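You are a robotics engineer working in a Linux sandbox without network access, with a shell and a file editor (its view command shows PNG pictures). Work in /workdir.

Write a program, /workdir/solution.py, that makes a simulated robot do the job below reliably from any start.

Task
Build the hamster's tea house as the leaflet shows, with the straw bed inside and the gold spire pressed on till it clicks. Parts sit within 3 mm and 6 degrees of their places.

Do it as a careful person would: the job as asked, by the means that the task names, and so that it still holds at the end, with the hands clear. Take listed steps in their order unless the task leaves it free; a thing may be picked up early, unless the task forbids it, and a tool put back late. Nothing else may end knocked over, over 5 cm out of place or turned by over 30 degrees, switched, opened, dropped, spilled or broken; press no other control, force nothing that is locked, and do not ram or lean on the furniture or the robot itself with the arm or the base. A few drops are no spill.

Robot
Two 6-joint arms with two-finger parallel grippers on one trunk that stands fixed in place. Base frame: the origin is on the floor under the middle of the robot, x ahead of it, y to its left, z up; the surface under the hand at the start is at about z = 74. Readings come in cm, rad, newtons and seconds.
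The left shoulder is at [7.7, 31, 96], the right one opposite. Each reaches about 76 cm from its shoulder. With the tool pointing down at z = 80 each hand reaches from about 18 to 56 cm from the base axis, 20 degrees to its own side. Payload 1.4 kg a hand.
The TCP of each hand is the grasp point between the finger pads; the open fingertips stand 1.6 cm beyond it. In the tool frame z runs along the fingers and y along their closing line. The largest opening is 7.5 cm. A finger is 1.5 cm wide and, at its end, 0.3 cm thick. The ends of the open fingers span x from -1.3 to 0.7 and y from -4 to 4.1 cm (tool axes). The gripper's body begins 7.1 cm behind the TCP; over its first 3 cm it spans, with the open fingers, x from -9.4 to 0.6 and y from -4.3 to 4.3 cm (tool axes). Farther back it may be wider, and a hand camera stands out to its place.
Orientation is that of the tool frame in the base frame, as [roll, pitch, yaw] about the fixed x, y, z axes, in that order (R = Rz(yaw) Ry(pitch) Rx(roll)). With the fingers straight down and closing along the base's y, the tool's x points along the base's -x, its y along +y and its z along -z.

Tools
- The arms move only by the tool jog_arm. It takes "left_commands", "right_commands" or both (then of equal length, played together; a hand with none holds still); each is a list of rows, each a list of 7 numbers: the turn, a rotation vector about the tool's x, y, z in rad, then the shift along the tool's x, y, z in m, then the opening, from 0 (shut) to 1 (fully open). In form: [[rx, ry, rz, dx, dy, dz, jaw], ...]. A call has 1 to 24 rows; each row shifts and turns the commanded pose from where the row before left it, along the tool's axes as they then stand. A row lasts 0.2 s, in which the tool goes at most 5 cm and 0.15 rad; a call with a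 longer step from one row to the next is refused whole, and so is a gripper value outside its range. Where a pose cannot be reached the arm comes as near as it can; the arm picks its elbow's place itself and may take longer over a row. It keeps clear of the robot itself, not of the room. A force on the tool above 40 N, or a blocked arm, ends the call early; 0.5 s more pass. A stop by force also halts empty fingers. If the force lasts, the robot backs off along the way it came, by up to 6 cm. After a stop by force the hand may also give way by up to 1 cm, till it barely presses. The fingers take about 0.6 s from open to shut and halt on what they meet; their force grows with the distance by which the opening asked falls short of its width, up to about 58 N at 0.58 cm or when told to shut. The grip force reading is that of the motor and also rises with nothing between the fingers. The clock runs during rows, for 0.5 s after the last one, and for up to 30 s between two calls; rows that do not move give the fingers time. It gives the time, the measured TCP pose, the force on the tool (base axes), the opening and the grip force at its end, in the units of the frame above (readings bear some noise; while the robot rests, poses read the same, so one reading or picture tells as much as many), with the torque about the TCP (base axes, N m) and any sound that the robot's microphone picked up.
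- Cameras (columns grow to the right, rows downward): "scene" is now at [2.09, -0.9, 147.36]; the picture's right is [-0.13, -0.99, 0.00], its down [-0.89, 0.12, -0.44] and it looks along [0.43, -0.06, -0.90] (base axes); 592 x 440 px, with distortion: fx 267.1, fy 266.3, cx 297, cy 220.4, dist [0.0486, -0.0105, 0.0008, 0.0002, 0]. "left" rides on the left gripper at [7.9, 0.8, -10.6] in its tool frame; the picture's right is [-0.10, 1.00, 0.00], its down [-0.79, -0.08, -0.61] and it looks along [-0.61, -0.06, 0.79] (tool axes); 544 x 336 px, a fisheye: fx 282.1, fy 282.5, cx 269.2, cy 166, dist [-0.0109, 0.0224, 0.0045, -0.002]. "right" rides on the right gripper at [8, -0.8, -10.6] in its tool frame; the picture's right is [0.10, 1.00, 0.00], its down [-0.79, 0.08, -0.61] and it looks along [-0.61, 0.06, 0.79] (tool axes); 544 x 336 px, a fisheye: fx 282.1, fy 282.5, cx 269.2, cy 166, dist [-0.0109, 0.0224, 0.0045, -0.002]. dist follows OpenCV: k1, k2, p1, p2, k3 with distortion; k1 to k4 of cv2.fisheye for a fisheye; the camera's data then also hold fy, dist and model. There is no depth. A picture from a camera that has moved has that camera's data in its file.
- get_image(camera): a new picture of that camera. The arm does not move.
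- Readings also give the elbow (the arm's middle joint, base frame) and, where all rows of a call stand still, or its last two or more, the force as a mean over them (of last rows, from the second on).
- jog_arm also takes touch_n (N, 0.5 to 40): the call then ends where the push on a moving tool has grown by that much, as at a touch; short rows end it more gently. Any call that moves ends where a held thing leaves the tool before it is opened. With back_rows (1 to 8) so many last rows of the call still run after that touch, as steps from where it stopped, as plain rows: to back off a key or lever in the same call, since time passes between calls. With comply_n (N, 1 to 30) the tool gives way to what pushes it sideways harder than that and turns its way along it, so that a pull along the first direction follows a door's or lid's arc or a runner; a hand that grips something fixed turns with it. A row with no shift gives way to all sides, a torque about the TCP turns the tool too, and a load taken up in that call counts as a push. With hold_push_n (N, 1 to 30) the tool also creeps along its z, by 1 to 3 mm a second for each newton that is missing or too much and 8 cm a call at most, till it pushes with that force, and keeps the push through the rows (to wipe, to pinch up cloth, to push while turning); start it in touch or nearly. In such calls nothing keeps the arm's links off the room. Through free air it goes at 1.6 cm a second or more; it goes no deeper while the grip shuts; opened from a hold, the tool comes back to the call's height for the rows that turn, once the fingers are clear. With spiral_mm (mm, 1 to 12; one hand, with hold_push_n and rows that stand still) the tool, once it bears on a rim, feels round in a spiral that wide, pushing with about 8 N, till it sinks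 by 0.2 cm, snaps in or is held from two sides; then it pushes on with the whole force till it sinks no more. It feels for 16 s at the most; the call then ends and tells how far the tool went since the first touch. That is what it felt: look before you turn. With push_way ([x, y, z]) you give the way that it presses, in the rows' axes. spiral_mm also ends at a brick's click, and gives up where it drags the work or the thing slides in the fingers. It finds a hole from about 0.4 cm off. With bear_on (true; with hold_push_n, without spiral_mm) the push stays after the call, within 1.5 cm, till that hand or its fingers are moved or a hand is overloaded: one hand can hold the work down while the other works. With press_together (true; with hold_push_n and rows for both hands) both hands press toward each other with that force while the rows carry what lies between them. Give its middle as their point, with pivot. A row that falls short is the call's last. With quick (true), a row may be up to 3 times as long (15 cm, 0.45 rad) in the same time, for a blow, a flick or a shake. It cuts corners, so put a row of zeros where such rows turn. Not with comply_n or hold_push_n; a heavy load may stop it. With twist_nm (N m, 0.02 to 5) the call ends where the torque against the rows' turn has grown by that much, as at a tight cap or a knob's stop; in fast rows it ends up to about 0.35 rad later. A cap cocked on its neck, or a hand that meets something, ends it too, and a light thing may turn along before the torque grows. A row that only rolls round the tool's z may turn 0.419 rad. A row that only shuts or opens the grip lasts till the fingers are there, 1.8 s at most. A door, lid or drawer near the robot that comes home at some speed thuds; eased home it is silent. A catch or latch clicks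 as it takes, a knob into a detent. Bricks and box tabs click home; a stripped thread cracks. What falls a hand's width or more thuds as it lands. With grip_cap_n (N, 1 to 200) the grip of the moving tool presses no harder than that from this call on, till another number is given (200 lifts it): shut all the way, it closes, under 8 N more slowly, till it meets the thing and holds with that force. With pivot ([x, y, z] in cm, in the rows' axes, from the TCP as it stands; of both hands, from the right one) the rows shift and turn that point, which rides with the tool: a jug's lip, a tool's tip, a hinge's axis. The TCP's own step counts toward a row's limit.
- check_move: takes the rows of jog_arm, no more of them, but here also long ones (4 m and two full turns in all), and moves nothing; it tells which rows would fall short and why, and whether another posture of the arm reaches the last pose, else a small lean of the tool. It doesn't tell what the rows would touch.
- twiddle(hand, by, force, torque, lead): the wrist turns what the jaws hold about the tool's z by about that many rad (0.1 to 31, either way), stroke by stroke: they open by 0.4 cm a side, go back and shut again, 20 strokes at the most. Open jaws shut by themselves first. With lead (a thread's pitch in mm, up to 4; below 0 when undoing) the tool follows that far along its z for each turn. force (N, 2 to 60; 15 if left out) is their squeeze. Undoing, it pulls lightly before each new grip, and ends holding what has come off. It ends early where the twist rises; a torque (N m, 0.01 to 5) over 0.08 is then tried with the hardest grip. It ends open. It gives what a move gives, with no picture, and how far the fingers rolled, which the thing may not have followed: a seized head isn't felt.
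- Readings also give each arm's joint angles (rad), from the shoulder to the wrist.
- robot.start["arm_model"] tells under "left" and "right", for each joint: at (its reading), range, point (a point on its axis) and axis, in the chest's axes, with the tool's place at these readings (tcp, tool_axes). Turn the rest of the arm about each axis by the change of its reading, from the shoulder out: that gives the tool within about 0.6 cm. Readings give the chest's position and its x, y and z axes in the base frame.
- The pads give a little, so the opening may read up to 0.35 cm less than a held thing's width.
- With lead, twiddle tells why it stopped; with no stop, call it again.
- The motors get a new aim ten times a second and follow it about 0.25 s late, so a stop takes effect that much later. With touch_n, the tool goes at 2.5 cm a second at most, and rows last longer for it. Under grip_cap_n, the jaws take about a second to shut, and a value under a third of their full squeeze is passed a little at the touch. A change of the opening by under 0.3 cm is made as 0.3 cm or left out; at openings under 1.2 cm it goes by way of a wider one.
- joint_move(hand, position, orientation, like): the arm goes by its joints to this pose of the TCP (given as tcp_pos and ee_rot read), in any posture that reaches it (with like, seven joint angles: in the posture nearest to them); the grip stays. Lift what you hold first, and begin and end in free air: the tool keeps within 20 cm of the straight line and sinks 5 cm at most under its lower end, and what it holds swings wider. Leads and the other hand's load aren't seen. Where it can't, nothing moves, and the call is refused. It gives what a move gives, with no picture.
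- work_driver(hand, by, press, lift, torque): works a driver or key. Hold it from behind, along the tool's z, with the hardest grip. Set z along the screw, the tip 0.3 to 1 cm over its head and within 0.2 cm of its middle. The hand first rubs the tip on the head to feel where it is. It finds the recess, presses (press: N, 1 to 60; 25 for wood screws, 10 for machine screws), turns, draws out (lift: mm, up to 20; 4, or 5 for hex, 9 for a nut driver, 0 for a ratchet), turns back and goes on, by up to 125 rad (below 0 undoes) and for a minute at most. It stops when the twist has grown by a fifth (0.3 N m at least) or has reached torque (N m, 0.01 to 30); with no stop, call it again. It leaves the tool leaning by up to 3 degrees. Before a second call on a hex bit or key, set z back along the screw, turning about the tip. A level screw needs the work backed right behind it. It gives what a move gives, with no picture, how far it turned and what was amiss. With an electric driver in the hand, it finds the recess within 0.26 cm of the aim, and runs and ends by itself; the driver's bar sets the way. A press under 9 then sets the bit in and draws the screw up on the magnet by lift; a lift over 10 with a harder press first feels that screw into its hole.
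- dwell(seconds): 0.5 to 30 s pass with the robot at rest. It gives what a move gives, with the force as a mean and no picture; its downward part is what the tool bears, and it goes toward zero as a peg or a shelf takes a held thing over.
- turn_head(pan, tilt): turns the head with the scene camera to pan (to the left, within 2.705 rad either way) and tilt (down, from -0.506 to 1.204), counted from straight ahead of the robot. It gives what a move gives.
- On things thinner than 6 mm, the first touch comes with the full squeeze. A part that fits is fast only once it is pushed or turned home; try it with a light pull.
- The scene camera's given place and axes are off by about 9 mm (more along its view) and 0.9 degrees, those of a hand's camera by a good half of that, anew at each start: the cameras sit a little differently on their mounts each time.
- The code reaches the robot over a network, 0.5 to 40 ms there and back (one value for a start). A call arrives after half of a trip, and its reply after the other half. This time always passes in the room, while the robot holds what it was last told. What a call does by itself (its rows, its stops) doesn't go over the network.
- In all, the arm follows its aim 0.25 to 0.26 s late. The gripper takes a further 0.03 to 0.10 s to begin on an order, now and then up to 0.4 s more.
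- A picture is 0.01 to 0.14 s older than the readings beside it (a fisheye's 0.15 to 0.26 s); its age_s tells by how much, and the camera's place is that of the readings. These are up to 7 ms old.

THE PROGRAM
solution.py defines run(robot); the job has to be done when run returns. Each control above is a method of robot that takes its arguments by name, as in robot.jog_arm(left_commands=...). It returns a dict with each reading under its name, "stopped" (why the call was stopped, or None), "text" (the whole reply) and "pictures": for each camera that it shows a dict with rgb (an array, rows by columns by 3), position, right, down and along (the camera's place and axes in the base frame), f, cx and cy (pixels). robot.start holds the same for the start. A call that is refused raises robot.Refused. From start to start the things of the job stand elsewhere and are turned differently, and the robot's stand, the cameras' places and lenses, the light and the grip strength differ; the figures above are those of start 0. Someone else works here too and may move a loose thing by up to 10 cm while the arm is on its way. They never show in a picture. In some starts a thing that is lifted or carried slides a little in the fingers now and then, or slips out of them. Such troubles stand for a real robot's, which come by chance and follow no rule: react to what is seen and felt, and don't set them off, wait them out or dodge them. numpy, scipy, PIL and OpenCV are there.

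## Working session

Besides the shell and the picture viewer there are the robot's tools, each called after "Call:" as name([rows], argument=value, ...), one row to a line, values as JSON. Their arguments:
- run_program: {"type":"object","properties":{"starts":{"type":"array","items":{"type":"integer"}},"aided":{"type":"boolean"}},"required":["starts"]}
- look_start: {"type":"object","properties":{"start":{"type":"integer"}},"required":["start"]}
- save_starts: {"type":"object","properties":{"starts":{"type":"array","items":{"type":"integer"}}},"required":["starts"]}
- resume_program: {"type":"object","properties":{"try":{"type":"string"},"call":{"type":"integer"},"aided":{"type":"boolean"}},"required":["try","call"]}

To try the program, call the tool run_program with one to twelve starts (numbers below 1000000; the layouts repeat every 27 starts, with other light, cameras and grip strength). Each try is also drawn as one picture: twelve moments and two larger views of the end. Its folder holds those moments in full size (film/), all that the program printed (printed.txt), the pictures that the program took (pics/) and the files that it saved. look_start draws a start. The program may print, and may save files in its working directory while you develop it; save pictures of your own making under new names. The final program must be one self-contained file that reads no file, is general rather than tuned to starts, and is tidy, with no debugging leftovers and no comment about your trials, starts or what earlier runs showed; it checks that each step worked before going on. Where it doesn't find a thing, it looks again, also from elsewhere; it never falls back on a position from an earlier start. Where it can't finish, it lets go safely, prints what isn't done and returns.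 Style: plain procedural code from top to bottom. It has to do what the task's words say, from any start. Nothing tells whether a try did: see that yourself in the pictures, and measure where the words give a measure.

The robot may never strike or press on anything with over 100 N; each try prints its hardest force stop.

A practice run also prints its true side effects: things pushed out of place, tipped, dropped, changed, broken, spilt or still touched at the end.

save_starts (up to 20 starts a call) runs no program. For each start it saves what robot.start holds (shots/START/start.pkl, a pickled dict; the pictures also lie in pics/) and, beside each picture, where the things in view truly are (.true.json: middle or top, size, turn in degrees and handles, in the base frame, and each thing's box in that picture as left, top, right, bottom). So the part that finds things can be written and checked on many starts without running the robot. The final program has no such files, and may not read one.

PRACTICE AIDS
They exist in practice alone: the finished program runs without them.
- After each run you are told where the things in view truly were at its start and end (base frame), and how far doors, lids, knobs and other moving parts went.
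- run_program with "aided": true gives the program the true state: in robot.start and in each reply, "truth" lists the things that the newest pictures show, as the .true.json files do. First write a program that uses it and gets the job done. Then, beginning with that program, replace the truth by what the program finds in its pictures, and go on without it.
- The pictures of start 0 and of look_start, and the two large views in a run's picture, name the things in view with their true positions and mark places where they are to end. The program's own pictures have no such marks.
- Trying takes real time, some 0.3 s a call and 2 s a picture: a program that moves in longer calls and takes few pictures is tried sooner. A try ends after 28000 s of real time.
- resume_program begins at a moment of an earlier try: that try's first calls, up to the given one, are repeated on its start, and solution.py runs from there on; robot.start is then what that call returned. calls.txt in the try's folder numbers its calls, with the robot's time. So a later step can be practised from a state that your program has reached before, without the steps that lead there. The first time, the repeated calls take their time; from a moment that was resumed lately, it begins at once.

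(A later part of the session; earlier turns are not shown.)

```bash
cd /workdir && cat src/p3_kit.py src/p4_arm.py
```

```text
# ---------------------------------------------------------------- the kit

SIGNS = (-1, 1)
MAT, TABLE_TOP, MAT_HEIGHT = (15.0, 39.0), -1.7, 75.7
POST_HOLDERS = [(11.8, 18 + 5.8 * k, 1.0) for k in range(4)]
PAPER_HOLDER, DOOR_HOLDER = (5.2, 30, 0), (-0.8, 21.5, 0)
WINDOW_HOLDERS, RAIL_HOLDERS = [(-8.2, 22.5, 0), (-8.2, 33.5, 0)], [(-2.5, -32.5, 0), (-8, -32.5, 0)]
FRONT, MIDDLE, BACK, SIDE, VERANDA, DECK = -2.7, 1.5, 5.7, 5.4, -6.7, 1.2


def hole(half, z, at):
    return stack((half, half, z - 0.01), (half, half, z + 0.003), at=at), DARK


def board_model():
    """The mat with the floor's jig and the parts' holders."""
    pieces = [(box(-MAT[0], MAT[0], -MAT[1], MAT[1], TABLE_TOP, 0), GREEN)]
    slots = ([(at, 4.2, 0.24) for at in (PAPER_HOLDER, DOOR_HOLDER)] + [(at, 2.5, 0.24) for at in WINDOW_HOLDERS]
             + [(at, 2.3, 0.35) for at in RAIL_HOLDERS])
    for s in SIGNS:
        pieces += [(box(s * 7.76, s * 8.94, -2.4, 2.4, 0, 1), WOOD), (box(-2.4, 2.4, s * 7.66, s * 8.84, 0, 1), WOOD)]
        for (x, y, _), half, gap in slots:
            pieces.append((box(x + s * gap, x + s * (gap + 0.5), y - half, y + half, 0, 1.07), WOOD))
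    for at in POST_HOLDERS:
        pieces += [(stack((1.3, 1.3, 0), (1.3, 1.3, 0.96), at=at), WOOD), hole(0.5, 0.96, at)]
    return shape(pieces)


def floor_model():
    pieces = [(box(-7.7, 7.7, -7.6, 7.6, 0, DECK), (DARK, DARK, WOOD))]
    for s in SIGNS:
        pieces += [hole(0.51, DECK, (x, s * SIDE)) for x in (FRONT, BACK)]
        pieces += [hole(0.32, DECK, (VERANDA, s * y)) for y in (3.3, 6.7)]
        pieces += [(box(MIDDLE + s * 2.3, MIDDLE + s * 2.7, -3.3, 3.3, DECK, 1.5), WOOD),
                   (box(MIDDLE - 2.3, MIDDLE + 2.3, s * 2.9, s * 3.3, DECK, 1.5), WOOD)]
    return shape(pieces)


def post_model():
    """A post stands on its shoulder, at z = 0."""
    corner = np.vstack([box(0.23, 0.9, 0.23, 0.9, 0, 6.9), box(0.37, 0.9, 0.37, 0.9, 6.9, 7.2)[1::2]])
    return shape([(corner * [i, j, 1], RED) for i in SIGNS for j in SIGNS]
                 + [(stack((0.5, 0.5, 0), (0.5, 0.5, 6.9), (0.36, 0.36, 7.2)), (ANY, ANY, RED)),
                    (lathe((0.3, 7.2), (0.3, 8.05), (0.18, 8.2)), WOOD),
                    (stack((0.46, 0.46, 0), (0.46, 0.46, -0.8), (0.3, 0.3, -1)), WOOD)])


def wall_model(half):
    return shape([(box(-0.18, 0.18, -half, half, 0, 7.1), (WOOD, BROWN, BROWN))])


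def rail_model():
    return shape([(box(-0.3, 0.3, -2.3, 2.3, 2.83, 3.6), RED), (box(-0.18, 0.18, -1.4, 1.4, 1.7, 2.1), RED)]
                 + [(stack((0.3, 0.3, 0), (0.3, 0.3, 2.83), at=(0, 1.7 * s)), RED) for s in SIGNS])


def wide_roof_model():
    return shape([(stack((6.9, 8.1, 0), (6.9, 8.1, 0.4), (5.4, 6.6, 1.2)), GREY),
                  (stack((2, 2, 1.2), (2, 2, 2.6), (1.8, 1.8, 2.9)), WOOD)]
                 + [(lathe((0.36, 1.19), (0.36, 1.203), at=(4.2 * i, SIDE * j), n=8), DARK) for i in SIGNS for j in SIGNS])


def storey_model():
    walls = [(box(2.04, 2.5, -2.5, 2.5, 0, 3.6) @ rz(k * np.pi / 2), RED) for k in range(4)]
    panes = [(box(2.49, 2.51, s * 0.14, s * 1.57, 0.88, 2.72) @ rz(k * np.pi / 2), ANY) for k in range(4) for s in SIGNS]
    return shape(walls + panes)


def top_roof_model():
    return shape([(stack((1.8, 1.8, 0), (2, 2, 0.2), (2, 2, 0.8)), ANY),
                  (stack((4.2, 4.2, 0.8), (4.2, 4.2, 1.1), (1.08, 1.08, 2.8)), GREY),
                  (lathe((0.92, 2.8), (0.92, 4.2)), RED), (lathe((0.31, 4.2), (0.31, 4.95), (0.2, 5.1)), WOOD)])


def spire_model():
    return shape([(lathe((0.75, 0), (0.75, 1.15), (0.43, 2.16), (0.03, 3.2)), GOLD)])


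def bed_model():
    return shape([(box(-1.73, 1.73, -2.8, 2.8, 0.22, 1.2), STRAW), (stack((2, 2.6, 0), (2.2, 2.8, 0.22)), ANY)]
                 + [(box(1.73 * s, 2.22 * s, -2.8, 2.8, 0.22, 1.2), MOSS) for s in SIGNS])


def holds_of(grips):
    """All ways for the tool to point at the grips: its turns in the part's frame, with each grip's point, width and dislike."""
    holds = []
    for point, axis, width, dislike in grips:
        for closing in (axis, -axis):
            for angle in np.radians(np.arange(0, 360, 7.5)):
                along = rotm(closing * angle) @ (X if axis[2] else -Z)
                holds.append((np.array([np.cross(closing, along), closing, along]).T, point, width, dislike))
    return [np.array(column, float) for column in zip(*holds)]


def kind(name, model, colour, turns, bites, grips, rests, holders=(), entry=0.0, rocks=0.0, pins=0.0):
    """A sort of part, which looks alike in so many turns about its z and meets a seat first at its own height `entry`.
    A grip is a point, a closing axis, a width and a dislike; the fingertips reach beyond the point by one of the bites.
    A rest is a way to lie on the table, with its number of like turns. Holders are seats where it can wait.
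    Let go at a tilt of up to `rocks`, it settles upright. Beside its seat's mouth, `pins` may stand this high."""
    lo, hi = model['lo'].min(0), model['hi'].max(0)
    return dict(name=name, model=model, colour=colour, turns=turns, bites=bites, holds=holds_of(grips), rests=rests,
                holders=[(np.eye(3), np.array(at, float)) for at in holders], entry=entry * Z, rocks=rocks, pins=pins,
                skin=skin(model, 0.8), sole=skin(model, np.linalg.norm(hi - lo) / 28),
                middle=(lo + hi) / 2, radius=np.linalg.norm(hi - lo) / 2, span=hi[:2].max())


def wall_kind(half):
    grips = [((0, y, 6.2), X, 0.36, abs(y) / 5) for y in np.linspace(1.7 - half, half - 1.7, 5)]
    return kind('wall', wall_model(half), WOOD, 2, (1.2,), grips, [(LYING, 1)],
                [PAPER_HOLDER, DOOR_HOLDER] + WINDOW_HOLDERS, pins=1.0)


UPRIGHT, LYING = np.eye(3), ry(np.pi / 2)
POST_HOLES = [(BACK, -SIDE, DECK), (FRONT, -SIDE, DECK), (BACK, SIDE, DECK), (FRONT, SIDE, DECK)]
BED = kind('bed', bed_model(), STRAW, 2, (0.45, 0.3, 0.15),
           [((0, y, 1.0), X, 4.4, abs(y) / 2) for y in (0, -1.1, 1.1, -2, 2)]
           + [((x, 0, 1.0), Y, 5.6, abs(x) / 2) for x in (0, -0.8, 0.8, -1.5, 1.5)], [(UPRIGHT, 2)])
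POST = kind('post', post_model(), RED, 4, (1.5, 0.6), [((0, 0, 5.4), axis, 1.8, 0) for axis in (X, Y)], [(LYING, 1)],
            POST_HOLDERS + POST_HOLES, entry=-1.0)
LONG_WALL, SHORT_WALL = wall_kind(4.85), wall_kind(3.65)
RAIL = kind('railing', rail_model(), RED, 2, (1.0, 0.6), [((0, 0, 3.2), X, 0.6, 0), ((0, 0, 3.2), Y, 4.6, 2)], [(LYING, 1)],
            RAIL_HOLDERS)
WIDE_ROOF = kind('wide roof', wide_roof_model(), GREY, 2, (0.7, 0.5, 0.3), [((0, 0, 2.3), axis, 4.0, 0) for axis in (X, Y)],
                 [(UPRIGHT, 2)], entry=0.65)
STOREY = kind('storey', storey_model(), RED, 4, (1.2, 0.6), [((0, 0, 2.2), axis, 5.0, 0) for axis in (X, Y)],
              [(UPRIGHT, 4), (LYING, 1)], rocks=0.26)
TOP_ROOF = kind('pointed roof', top_roof_model(), GREY, 4, (0.6, 0.45, 0.3),
                [((0, 0, 3.7), rz(k * np.pi / 8)[0], 1.8, 0) for k in range(8)], [(UPRIGHT, 4)])
SPIRE = kind('spire', spire_model(), GOLD, 12, (0.55, 0.4, 0.25),
             [((0, 0, 0.9), rz(k * np.pi / 6)[1], 1.5, 0) for k in range(6)] + [((0, 0, 1.6), Z, 3.2, 5)],
             [(UPRIGHT, 12), (LYING, 1), (ry(1.88), 1)], rocks=0.26)

TABLE = shape([(box(-19, 62, -70, 60, -5, TABLE_TOP), ANY)])
ROOM_WALL = shape([(box(-80, 80, -90, -67, -2, 90), ANY)])
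LEAFLET = shape([(np.array([[x + k, y, z] for y in (-21.2, 21.2) for x, z in ((0, 0), (15.1, 26)) for k in (0, 0.3)]), WHITE)])
HOUSE = shape([(box(FRONT - 1, BACK + 1, -SIDE - 1, SIDE + 1, 0, 18), ANY), (box(-7, MIDDLE + 6.9, -8.1, 8.1, 0, 9), ANY)])
PLATFORM = shape([(box(-30, 17.7, -43, 43, 50, 91.5), ANY)])  # in the robot's frame, with the margin that it keeps


def leaflet_space(half):
    """The space that the leaning leaflet and its stand take up."""
    return shape([(np.array([[x, y, z] for y in (-half, half) for x, z in ((-0.6, 0), (14.5, 27), (25, 27), (25, 0))]), ANY)])


def finger_model(*levels, side):
    """A finger from sections (front x, back x, thickness, z) in the tool's frame, with the jaws shut."""
    sections = [[[x, 0, z], [back, 0, z], [x, side * thick, z], [back, side * thick / 2, z]] for x, back, thick, z in levels]
    return shape([(np.array(a + b), HAND) for a, b in zip(sections, sections[1:])])


FINGER_END = 1.55
FINGERS = [finger_model((0.58, -0.68, 0.27, FINGER_END), (0.74, -2.8, 0.63, -1.41), (1.05, -5.1, 1.82, -5.1), side=s)
           for s in SIGNS]
KNUCKLES = [finger_model((1, -7, 1.9, -5.1), (1, -9.2, 2.3, -5.8), (1, -9.2, 2.3, -6.7), side=s) for s in SIGNS]
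WEB = finger_model((-1, -2.1, 0.8, -0.1), (-2, -3.7, 1.4, -1.8), (-3, -5.4, 2, -3), (-4, -9.3, 2.6, -4.5), (-4, -9.3, 2.6, -5.5), side=1)
PALM = shape([(box(-9.3, 0.6, -4.3, 4.3, -8.7, -6.7), HAND), (lathe((3, -8.7), (3, -19), at=(-4.4, 0), n=8), HAND)])
FINGER_SKIN = np.vstack([skin(FINGERS[1], 0.5), skin(KNUCKLES[1], 1.2), skin(WEB, 0.9)])
PALM_SKIN = skin(PALM, 1.5)


# ---------------------------------------------------------------- where the hands truly are

FRICTION = np.array([10, 24, 19, 18, 16, 16]) * 1e-3  # how far a joint trails its command
PLAY = np.array([3.5, 3, 3, 1, 1, 1]) * 1e-3  # how far a link trails its motor
# An arm's faults: joint offsets, the place of its foot, the tool's turn and shift, and the sag of four joints.
FAULTS = np.r_[[0.04] * 6, [1.5] * 3, [0.01] * 3, [0.3] * 3, [0.015] * 4]
DRIFT = np.r_[[0.003] * 6, [0.04] * 3, [0.002] * 3, [0.03] * 3, [0] * 4]


class Trouble(Exception):
    """A step has not worked."""


def read_pose(reply, name):
    return Rotation.from_euler('xyz', reply[name + '_ee_rot']).as_matrix(), np.array(reply[name + '_tcp_pos'], float)


def camera_pose(picture):
    axes = np.array([picture['right'], picture['down'], picture['along']]).T
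    return Rotation.from_matrix(axes).as_matrix(), np.array(picture['position'], float)


def new_arm(start, name, side):
    foot = np.array([6, 30 * side, 96.0])
    R, t = read_pose(start, name)
    q = inverse(R, t - foot)[0]
    tool = node()
    return dict(name=name, side=side, foot=foot, q=q, motor=q, aim=(R, t - foot), push=np.zeros(6), jaw=1.0, held=None,
                anchored=False, opening=7.5, lag=np.array([FRICTION, FRICTION]), stick=1.3 * np.array([FRICTION, FRICTION]),
                fault=np.zeros(19), doubt=np.diag(FAULTS ** 2), tool=tool, seen_at=q,
                eye=node(*chain(undo((R, t)), camera_pose(start['pictures'][name])), parent=tool),
                fingers=[node(model=m, parent=tool) for m in FINGERS],
                body=[node(model=m, parent=tool) for m in KNUCKLES + [PALM]])


def other(arm):
    return S['arms'][arm is S['arms'][0]]


def bending(q, fault):
    _, lean, elbow, wrist, swing, _ = q.T
    fore, pitch, none = np.sin(lean + elbow - CRANK), lean + elbow + wrist, 0 * lean
    levers = [none, np.sin(lean) + 0.7 * fore, fore, np.sin(pitch), np.sin(swing) * np.cos(pitch), none]
    return fault[:6] + np.array(levers).T * [0, *fault[15:], 0]


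def tool_pose(arm, q, fault=None):
    """The tool's pose in the board's frame at these joint readings."""
    fault = arm['fault'] if fault is None else fault
    R, t = forward(q + bending(q, fault))
    return R @ rotm(fault[9:12]), arm['foot'] + fault[6:9] + t + R @ fault[12:15]


def joints_for(arm, pose):
    """The joint readings that put the tool in a pose, and the room (about cm) that is left to the arm's limits."""
    fault = arm['fault']
    R = pose[0] @ rotm(-fault[9:12])
    bent, stretch = inverse(R, pose[1] - R @ fault[12:15] - arm['foot'] - fault[6:9])
    q = bent - bending(bent - bending(bent, fault), fault)
    return q, np.minimum(stretch, 20 * np.minimum(q - Q_LOW, Q_HIGH - q).min(-1))


def difference(goal, pose, point=np.zeros(3)):
    """The shift of a point of the tool, and the turn, that lead from a pose to the goal."""
    return np.r_[goal[1] - pose[1] + (goal[0] - pose[0]) @ point, rotv(goal[0] @ pose[0].T)]


def uncertainty(arm):
    """How the tool's pose depends on the faults, the faults' covariance after the last moves, and the pose's."""
    q, fault = arm['q'], arm['fault']
    pose = tool_pose(arm, q)
    slopes = np.array([difference(tool_pose(arm, q, fault + 1e-4 * axis), pose) for axis in np.eye(19)]).T * 1e4
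    doubt = arm['doubt'] + np.diag(DRIFT ** 2) * np.clip(np.abs(q - arm['seen_at']).max() * 5, 0.3, 1.5)
    return slopes, doubt, slopes @ doubt @ slopes.T


def learn(arm):
    """Takes the tool's pose, as just fitted to a picture, into the estimate of the arm's faults (a Kalman step)."""
    slopes, doubt, expected = uncertainty(arm)
    gain = doubt @ slopes.T @ np.linalg.inv(expected)
    for _ in range(3):
        arm['fault'] = arm['fault'] + gain @ difference(world(arm['tool']), tool_pose(arm, arm['q']))
    arm['doubt'] = doubt - gain @ slopes @ doubt + gain @ arm['tool']['cover'] @ gain.T
    arm['seen_at'] = arm['q']


def take_readings(reply):
    S['reply'] = reply
    for arm in S['arms']:
        R, t = read_pose(reply, arm['name'])
        arm['motor'] = inverse(R, t - arm['foot'])[0]
        arm['q'] = np.clip(arm['q'], arm['motor'] - PLAY, arm['motor'] + PLAY)
        arm['tool']['R'], arm['tool']['t'] = tool_pose(arm, arm['q'])
        arm['gap'] = reply[arm['name'] + '_finger_gap']
        for piece, side in zip(arm['fingers'] + arm['body'], SIGNS * 2):
            piece['t'] = side * arm['gap'] / 2 * Y


# ---------------------------------------------------------------- moving the arms

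def holding(arm):
    return -0.45 < arm['gap'] - arm['width'] < 0.25 and arm['gap'] > 0.12


def anchor(arm):
    """Sets the commanded pose to where the arm is. After that it is known, as rows only ever add to it."""
    R, t = arm['aim'] = forward(arm['motor'])
    arm['push'] = np.zeros(6)
    try:
        take_readings(S['robot'].joint_move(hand=arm['name'], position=(t + arm['foot']).tolist(),
                                            orientation=Rotation.from_matrix(R).as_euler('xyz').tolist(),
                                            like=list(S['reply'][arm['name'] + '_joint angles'])))
        arm['anchored'] = True
    except S['robot'].Refused:
        arm['anchored'] = False


def command(arm, targets, **options):
    """Sends joint targets, a row or more for each. Tells whether they were all played."""
    rows = []
    R0, t0 = arm['aim']
    for q in targets:
        R, t = forward(np.clip(q, Q_LOW, Q_HIGH))
        count = int(max(np.linalg.norm(rotv(R0.T @ R)) / 0.145, np.linalg.norm(t - t0) / 4.8)) + 1
        for left in range(count, 0, -1):  # the robot takes rows to four decimals
            turn, shift = np.round(rotv(R0.T @ R) / left, 4), np.round((t - t0) @ R0 / left / 100, 4)
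            rows.append([*turn.tolist(), *shift.tolist(), float(arm['jaw'])])
            R0, t0 = R0 @ rotm(turn), t0 + R0 @ shift * 100
    for first in range(0, len(rows), 24):
        reply = S['robot'].jog_arm(**{arm['name'] + '_commands': rows[first:first + 24]}, **options)
        take_readings(reply)
        S['heard'] += str(reply.get('heard'))
        if reply['stopped'] or 'out of reach' in reply['text']:
            log('STOP', arm['name'], reply['stopped'], [l for l in reply['text'].split('\n') if 'reach' in l])  #D
            anchor(arm)
            break
    else:
        arm['aim'] = R0, t0
    if arm['held'] is not None and not holding(arm):
        raise Trouble('the %s has slipped from the fingers' % arm['held']['kind']['name'])
    return arm['aim'][1] is t0


def lag_for(arm, step):
    return np.sign(step) * np.where(step > 0, arm['lag'][1], arm['lag'][0])


def follow(arm, path):
    """Runs through a path of joint readings, each joint led by as much as it trails."""
    targets, last, lead, run_up = [], arm['q'], np.zeros(6), np.zeros(6)
    for q in path:
        step = q - last
        run_up = np.where(step * run_up > 0, run_up + step, step)
        lead = np.where(np.abs(run_up) > 2e-3, lag_for(arm, step), 0)
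        targets.append(q + lead)
        last = q
    if not command(arm, targets + targets[-1:] * 2 + [path[-1]]):
        return False
    for j in np.flatnonzero(np.abs(run_up) > 0.03):
        way = int(run_up[j] > 0)
        trailed = (targets[-1][j] - arm['q'][j]) * np.sign(run_up[j])
        arm['lag'][way, j] += 0.4 * (np.clip(trailed, 0.3 * FRICTION[j], 1.7 * FRICTION[j]) - arm['lag'][way, j])
    arm['push'] = np.zeros(6)
    log(arm['name'], 'follow', len(path), 'dq', ((arm['q'] - path[-1]) * 1e3).round(), 't', arm['tool']['t'].round(2))  #D
    return True


def rest(arm, rows=2):
    """Takes the strain off the joints, so that they stand still."""
    arm['push'] = np.zeros(6)
    return command(arm, [arm['motor']] * rows)


def set_jaws(arm, opening, **options):
    arm['jaw'] = min(opening / 7.5, 1.0)
    arm['push'] = np.zeros(6)
    command(arm, [arm['motor']] * (5 if opening else 11), **options)


def joint_slopes(arm, point):
    """How a point of the tool shifts, and how the tool turns, with each joint."""
    pose = tool_pose(arm, arm['q'])
    return np.array([difference(tool_pose(arm, arm['q'] + 1e-4 * axis), pose, point) for axis in np.eye(6)]).T * 1e4


def joint_step(arm, goal, point, slack):
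    """The step of as few and as light joints as will bring a point of the tool within slack of the goal.
    Slack is sideways (cm), along the shoulder's arc (cm of height), in lean and in yaw (degrees)."""
    pose, slopes = tool_pose(arm, arm['q']), joint_slopes(arm, point)
    scale = np.diag([slack[0], slack[0], 0, *np.radians([slack[2], slack[2], slack[3]])])
    scale[:, 2] = slopes[:, 1] / slopes[2, 1] * slack[1]
    slopes, miss = np.linalg.solve(scale, slopes), np.linalg.solve(scale, difference(goal, pose, point))
    step = np.zeros(6)
    if np.abs(miss).max() > 1:
        for joints in ([1], [3, 4], [3, 4, 5], [1, 3, 4, 5], [0, 1, 3, 4, 5], [1, 2, 3, 4, 5], [0, 1, 2, 3, 4, 5]):
            step[:] = 0
            step[joints] = np.linalg.lstsq(slopes[:, joints], miss, rcond=None)[0]
            if np.abs(miss - slopes @ step).max() < 0.75:
                break
        effect = np.abs(slopes * step).max(0)
        step[effect < min(0.4, effect.max())] = 0
    log('    miss', miss.round(1), 'step', (step * 1e3).round(), 'push', (arm['push'] * 1e3).round())  #D
    return step


def nudge(arm, step, hardest):
    """Commands a small step. A joint that friction has held back gets pushed a little harder each time."""
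    way = np.sign(step)
    push = np.where(way == np.sign(arm['push']), np.abs(arm['push']) + 2e-3, 0.8 * np.abs(lag_for(arm, step)))
    arm['push'] = way * np.minimum(push, hardest * FRICTION)
    if not command(arm, [np.where(way == 0, arm['motor'], arm['q'] + step + arm['push'])] * 2):
        raise Trouble('the arm was stopped')


def tap(arm, step):
    """Moves joints by a small step with a short pulse, which ends before a joint that breaks free can run on."""
    before, way = arm['motor'], np.sign(step)
    step = np.abs(arm['q'] + step + way * PLAY - before) * np.abs(way)
    step *= 0.014 / max(step.max(), 0.014)
    sides = (way > 0).astype(int), np.arange(6)
    arm['push'] = np.zeros(6)
    if not command(arm, [before + way * (arm['stick'][sides] + step / 0.5), before]):
        raise Trouble('the arm was stopped')
    short = np.clip(step - way * (arm['motor'] - before), -0.006, 0.006) * np.abs(way)
    arm['stick'][sides] = np.clip(arm['stick'][sides] + 0.8 * short, 0.5 * FRICTION, 3 * FRICTION)


def trim(arm, goal, point, slack, tries=12):
    """Brings a point of the tool to rest within slack of the goal, in free air."""
    for _ in range(tries):
        step = joint_step(arm, goal, point, slack)
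        if not step.any():
            return True
        if np.abs(step).max() < 0.03:
            tap(arm, step)
        elif not follow(arm, [arm['q'] + step * share for share in (0.4, 0.8, 1)]):
            raise Trouble('the arm was stopped')
    return False
```

```bash
cd /workdir && cat src/p5_plan.py
```

```text
# ---------------------------------------------------------------- keeping clear

def balls(arm, q):
    """Middles and radii of balls that cover the arm and its camera; the last four cover the hand."""
    shoulder, elbow, pitch_joint, yaw_joint, t, wrist, R = links(q + bending(q, arm['fault']))
    middles = [*np.linspace(shoulder, elbow, 4), *np.linspace(elbow, pitch_joint, 5)[1:], yaw_joint,
               yaw_joint + 6.5 * wrist[:, 0], t + R @ (arm['eye']['t'] + [0.7, 0, -0.9]), t + R @ [3.5, 0, -12.3],
               *(t + np.array([[-4.4, 0, -12], [-4, 0, -6.5], [-1.5, 0, -3], [0, 0, 0]]) @ R.T)]
    radii = [4.5] * 8 + [4, 4, 2, 1.5, 4, 7, 5, 4]
    return np.array(middles) + arm['foot'] + arm['fault'][6:9], np.array(radii)


def hand_points(arm, q, opening):
    """Balls on the hand (of no size) and round the arm: middles, radii and the berth that each should be given."""
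    finger = FINGER_SKIN + opening / 2 * Y
    points = np.vstack([finger, finger * [1, -1, 1], PALM_SKIN])
    R, t = tool_pose(arm, q)
    middles, radii = (values[4:-4] for values in balls(arm, q))
    return (np.vstack([points @ R.T + t, middles]), np.r_[np.zeros(len(points)), radii],
            np.r_[np.clip(0.22 - 0.07 * points[:, 2], 0, 0.7), np.full(len(radii), 0.7)])


def clearance(points, radii, things):
    """How far each ball stays from the things, up to 3 cm."""
    gaps = np.full(len(points), 3.0)
    for thing in things:
        R, t = world(thing)
        model, local = thing['model'], (points - t) @ R
        near = np.maximum(model['lo'].min(0) - local, local - model['hi'].max(0)).max(1) < radii + gaps
        if near.any():
            gaps[near] = np.minimum(gaps[near], outside(model, local[near]) - radii[near])
    return gaps


def arms_apart(arm, q, other_q=None):
    (a, ra), (b, rb) = balls(arm, q), balls(other(arm), other(arm)['q'] if other_q is None else other_q)
    return (cdist(a, b) - ra[:, None] - rb).min()


def obstacles(*but):
    return [thing for thing in S['things'] + S['room'] if not any(thing is b for b in but)]


def platform(arm, q):
    """The robot's own body where the arm believes it to be, at these joint readings."""
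    R, t = forward(q)
    return node(*chain(tool_pose(arm, q), undo((R, t + arm['foot']))), PLATFORM)


def room_at(arm, q, opening, things):
    """The clearance of the hand, and of what it holds, from these things."""
    points, radii, berth = hand_points(arm, q, opening)
    radii = radii + berth
    if arm['held'] is not None:
        R, t = chain(tool_pose(arm, q), (arm['held']['R'], arm['held']['t']))
        load = arm['held']['kind']['skin'] @ R.T + t
        points, radii = np.vstack([points, load]), np.r_[radii, np.zeros(len(load))]
    return min(clearance(points, radii, things).min(), 2 + clearance(points, radii, [platform(arm, q)]).min() * 2)


def paced(path, speed):
    """Spreads rows over a path of joint readings, `speed` cm to a row and slower at both ends."""
    path = np.array(path)
    poses = [forward(q) for q in path]
    lengths = [max(np.linalg.norm(b[1] - a[1]), 30 * np.linalg.norm(rotv(b[0] @ a[0].T)), 1e-6) for a, b in zip(poses, poses[1:])]
    along = np.r_[0, np.cumsum(lengths)]
    marks = [along[-1]]
    while marks[-1] > 0:
        marks.append(marks[-1] - min(speed, 0.5 * len(marks), 0.7 + 0.6 * marks[-1]))
    return [np.array([np.interp(mark, along, column) for column in path.T]) for mark in marks[-2::-1]]


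def straight(arm, start, end):
    """Joint readings along the straight line between two poses of the tool."""
    turn = rotv(end[0] @ start[0].T)
    count = int(np.linalg.norm(end[1] - start[1])) + 2
    return [joints_for(arm, (rotm(turn * k) @ start[0], start[1] + (end[1] - start[1]) * k))[0] for k in np.linspace(0, 1, count)]


def glide(arm, goal, speed=1.5):
    if not follow(arm, paced(straight(arm, world(arm['tool']), goal), speed)):
        raise Trouble('the arm was stopped')


def raised(arm, pose, height):
    """Joint readings from a pose up to a height. Where the arm is too short for that, the tool leans outward."""
    path, lean = [], 0.0
    out = unit((pose[1] - arm['foot'] - arm['fault'][6:9]) * [1, 1, 0])
    for z in np.linspace(pose[1][2], max(height, pose[1][2]), int(max(height - pose[1][2], 0) / 1.5) + 2):
        while True:
            q, spare = joints_for(arm, (rotm(np.cross(out, Z) * lean) @ pose[0], np.r_[pose[1][:2], z]))
            if spare > 0.6 or lean > 0.7 or not path:
                break
            lean += 0.04
        path.append(np.clip(q, Q_LOW + 0.03, Q_HIGH - 0.03))
    return path


def route(arm, goal):
    """A path to the goal: up, across at the least height that clears everything well, and down. None if there is none."""
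    start, things = world(arm['tool']), obstacles(arm['held'])
    near = np.linalg.norm(goal[1][:2] - start[1][:2]) < 4 and degrees_between(goal[0][:, 0], start[0][:, 0]) < 20
    things += [] if near else [node(model=LOW_AIR)]
    best, lowest = (-9, None), min(start[1][2], goal[1][2])
    for height in np.arange(lowest, 38, 2.0):
        up, down = raised(arm, start, height), raised(arm, goal, height)[::-1]
        across = list(np.linspace(up[-1], down[0], int(np.abs(down[0] - up[-1]).max() / 0.05) + 2))
        room = 2.0
        for q in across[::-1]:
            room = min(room, room_at(arm, q, max(arm['gap'], 7.5 * arm['jaw']), things))
            if room <= best[0]:
                break
        if room > best[0]:
            best = room, up + across + down
        if room >= 2:
            break
    return best[1] if best[0] > 0.7 else None


LOW_AIR = shape([(box(-22, 22, -55, 50, -2, 3.5), ANY)])  # loose parts may lie anywhere in here


def parked(arm):
    return DOWN, arm['foot'] + arm['fault'][6:9] + [20, 15 * arm['side'], 3]


def crosses(arm, path):
    """Whether a path comes too near to the other arm."""
    return min(arms_apart(arm, q) for q in path) < min(4, arms_apart(arm, arm['q']) - 0.5)


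def travel(arm, goal):
    """Takes the tool to a pose in free air; the other arm makes way if it has to."""
    for _ in range(3):
        path = route(arm, goal)
        if path is not None and other(arm)['held'] is None and crosses(arm, path):
            park(other(arm))
        if path is None:
            raise Trouble('there is no free way for the %s hand' % arm['name'])
        if follow(arm, paced(path, 3.5)):
            if not arm['anchored']:
                anchor(arm)
            return
    raise Trouble('the %s arm was stopped on its way' % arm['name'])


def park(arm):
    if np.linalg.norm(arm['tool']['t'] - parked(arm)[1]) > 3:
        path = route(arm, parked(arm))
        if path is None or not follow(arm, paced(path, 3.5)):
            raise Trouble('the %s arm cannot withdraw' % arm['name'])


# ---------------------------------------------------------------- choosing grips and viewpoints

HOVER = 2.0  # how high a part is held over the mouth of its seat while the cameras look
FOLDED = 2.28  # with the elbow bent farther than this, the hand may meet its own arm


def strain(arm, poses, height):
    """How awkward it is for the arm to work at these poses of the tool and at a height over them."""
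    q, spare = joints_for(arm, poses)
    spare = np.minimum(spare, joints_for(arm, lifted(poses, height))[1] + 0.35)
    lean = np.degrees(np.arccos(np.clip(-poses[0][..., 2, 2], -1, 1)))
    cost = (np.maximum(lean - 15, 0) / 25) ** 2 + np.maximum(3 - spare, 0) ** 2 / 3 + np.maximum(poses[0][..., 2, 0], -0.2)
    cost += q ** 2 @ [0, 0, 0, 0, 0.1, 0.05] + 20 * np.maximum(q[..., 2] - FOLDED, 0)
    return np.where((spare > 0.9) & (lean < 78), cost, np.inf)


def finger_room(arm, pose, part, width, around):
    """How cramped it is for the hand to come straight down on a part and shut, and the opening that is best for that."""
    path = [joints_for(arm, lifted(pose, height))[0] for height in (0, 1.5, 3, 5)]
    best = np.inf, None
    for slack in (2.2, 1.2, 0.8):
        room, opening = 2.5, min(width + slack, 7.5)
        for q, gap in [(path[0], width + 0.4)] + [(q, opening) for q in path]:
            points, radii, berth = hand_points(arm, q, gap)
            room = min(room, (clearance(points, radii, around) / berth).min(), 3 * room_at(arm, q, gap, []) - 5)
            if room < 0.45 or clearance(points, radii, [part]).min() < 0.1:
                if gap < opening:
                    return best
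                break
        else:
            best = min(best, (0.7 * (2.2 - slack) + 2.5 - room + 6 * max(1 - room, 0), opening))
            if room > 2:
                break
    return best


def grip_options(part, seats):
    """Each way (cost, arm, number of the hold, seat) to hold the part such that an arm reaches it and one of the seats."""
    sort, options = part['kind'], []
    turns, points, _, dislikes = sort['holds']
    poses = chain(world(part), (turns, points))
    for arm in S['arms']:
        first = strain(arm, poses, 4) + dislikes
        for failed, R in part['failures']:
            first += 2 * (failed is arm) * ((poses[0] * R).sum((1, 2)) > 2.8)
        numbers = np.flatnonzero(first < np.inf)
        for seat in seats:
            poses_there = chain(seat, (turns[numbers], points[numbers]))
            costs = first[numbers] + strain(arm, poses_there, seat[2] + HOVER) + 0.8 * seat[3]
            if sort is SPIRE and seat[2]:
                costs[poses_there[0][:, 2, 2] > -0.76] = np.inf  # too oblique for pressing
            options += [(cost, arm, number, seat) for cost, number in zip(costs, numbers) if cost < np.inf]
    return sorted(options, key=lambda option: option[0])


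def plan_grip(part, seats, worst=np.inf):
    """The best grip with room for the fingers at both ends: `hold` is the tool's pose in the part's frame."""
    sort, best, around, known = part['kind'], None, obstacles(part, part.get('for')), {}
    for cost, arm, number, seat in grip_options(part, seats)[:1500]:
        if cost >= worst:
            break
        R, point, width, _ = (column[number] for column in sort['holds'])
        for bite in sort['bites']:
            hold, key = (R, point - (FINGER_END - bite) * R[:, 2]), (arm['name'], number, bite)
            if key not in known:
                known[key] = finger_room(arm, chain(world(part), hold), part, width, around)
            total = cost + known[key][0] + 1.5 * (1 - bite / sort['bites'][0])
            if total < worst:
                total += 0.6 * finger_room(arm, chain(seat, hold), node(*seat[:2], sort['model']), width, around)[0]
            if total < worst:
                worst = total
                best = dict(arm=arm, hold=hold, point=point, width=width, opening=known[key][1], seat=seat, cost=total)
    return best


def seats_at(sort, pose, depth, drop=0.0):
    """A seat is a pose to let the part go in, how deep it has gone in by then, and how far it has yet to slide down.
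    These are all that look alike."""
    return [(pose[0] @ rz(2 * np.pi * k / sort['turns']), pose[1] + drop * Z, depth - drop, drop) for k in range(sort['turns'])]


def on_mat(sort, R, spot):
    """The pose of a part that is turned so and touches the mat, with its middle over a spot."""
    t = spot - R @ sort['middle']
    return R, t - (sort['model']['points'] @ R[2] + t[2]).min() * Z


def stations(part):
    """Where a part can be set down to be gripped anew: the pose that it then has, and the seats that lead to it."""
    sort, found = part['kind'], []
    others = [thing for thing in S['things'] if thing is not part and thing is not part.get('for') and thing['parent'] is None]
    for R, t in sort['holders']:
        if clearance(sort['skin'] + t, 0 * sort['skin'][:, 0], others[2:]).min() > 0.3:
            found.append(((R, t), seats_at(sort, (R, t), 1.0)))
    if found and world(part)[0][2, 2] > 0.9:
        return found
    under, disc = ground(np.zeros(3), 42, others), lathe(*[(r, 0) for r in np.linspace(0.3, sort['radius'] + 0.7, 8)], n=32)
    spots = [np.array([x, y, 0.0]) for x in np.arange(-12, 13, 4) for y in np.arange(-36, 37, 4)]
    spots = [spot for spot in spots if np.abs(under(np.clip(spot + disc, -42, 42))).max() < 0.1]
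    spots.sort(key=lambda spot: abs(abs(spot[1]) - 14) + 0.5 * abs(spot[0] + 6))
    for spot in spots[:8] + spots[8:32:4]:
        for face, turns in sort['rests'][:2]:
            for yaw in np.arange(0, 2 * np.pi / turns - 0.01, np.pi / 4):
                pose = on_mat(sort, rz(yaw) @ face, spot)
                seats = seats_at(sort, pose, 0)
                for tilt in (-sort['rocks'], sort['rocks']) if face is UPRIGHT and sort['rocks'] else ():
                    seats += [(*on_mat(sort, seat[0] @ ry(tilt), spot), 0, 0) for seat in seats[:sort['turns']]]
                found.append((pose, seats))
    return found


def plan_move(part, seats, stops):
    """The first grip of the easiest way to one of the seats, with so many stops at most to grip the part anew."""
    best = plan_grip(part, seats) if stops == 0 else plan_move(part, seats, stops - 1)
    if stops == 0 or best is not None and (best['cost'] < 6 or stops > 1):
        return best
    ways = []
    for pose, leading in stations(part):
        there = dict(part, R=pose[0], t=pose[1], failures=[], **{'for': part.get('for', part)})
        first, second = grip_options(part, leading), grip_options(there, seats)
        if first and (second or stops > 1):
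            ways.append((first[0][0] + (second[0][0] if second else 0), there, leading))
    for least, there, leading in sorted(ways, key=lambda way: way[0])[:20]:
        worst = np.inf if best is None else best['cost'] - 3
        first = plan_grip(part, leading, worst) if least < worst else None
        second = first and plan_move(there, seats, stops - 1)
        if second and first['cost'] + second['cost'] < worst:
            best = dict(first, cost=first['cost'] + second['cost'] + 3)
            if stops > 1:
                break
    return best


def looking_at(arm, point, distance, heading, slope):
    """The tool's pose in which its camera sees a point, just clear of the fingertips, from this direction."""
    sight = unit(arm['eye']['R'] @ [0, -0.27, 1])
    R = rz(heading) @ ry(slope - np.arctan2(sight[2], -sight[0])) @ DOWN
    return R, point - R @ (arm['eye']['t'] + distance * sight)


def viewpoint(arm, points, things, distances, slopes, across=None, other_q=None):
    """A pose from which the hand's camera sees the points well, if need be from across another line of sight."""
    middle, here, options = points.mean(0), world(arm['tool']), []
    for heading in np.radians(np.arange(-135, 136, 15)):
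        for slope in np.radians(slopes):
            for distance in distances:
                pose = looking_at(arm, middle, distance, heading, slope)
                q, spare = joints_for(arm, pose)
                if spare > 1.5 and q[2] < FOLDED and (other_q is None or min(arms_apart(arm, q, o) for o in other_q) > 6):
                    cost = 0.02 * distance + 0.05 * q[5] ** 2 + 0.003 * np.linalg.norm(pose[1] - here[1])
                    cost += 0.3 * abs(slope - np.radians(slopes[0]))
                    cost += 0 if across is None else np.cos(heading - np.arctan2(across[1], across[0])) ** 2
                    options.append((cost, pose, q))
    best, least = None, np.inf
    for cost, pose, q in sorted(options, key=lambda option: option[0]):
        if cost >= least:
            break
        eye = pose[1] + pose[0] @ arm['eye']['t']
        distance = np.linalg.norm(points - eye, axis=1)
        cost += 1.5 * np.mean(cast(things, eye, (points - eye) / distance[:, None])[0] < distance - 0.5)
        if cost < least and room_at(arm, q, 7.5, obstacles() + [node(model=LOW_AIR)]) > 2.2:
            path = [] if other_q is None else route(arm, pose)
            if other_q is None or path is not None and not crosses(arm, path):
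                best, least = pose, cost
    return best
```

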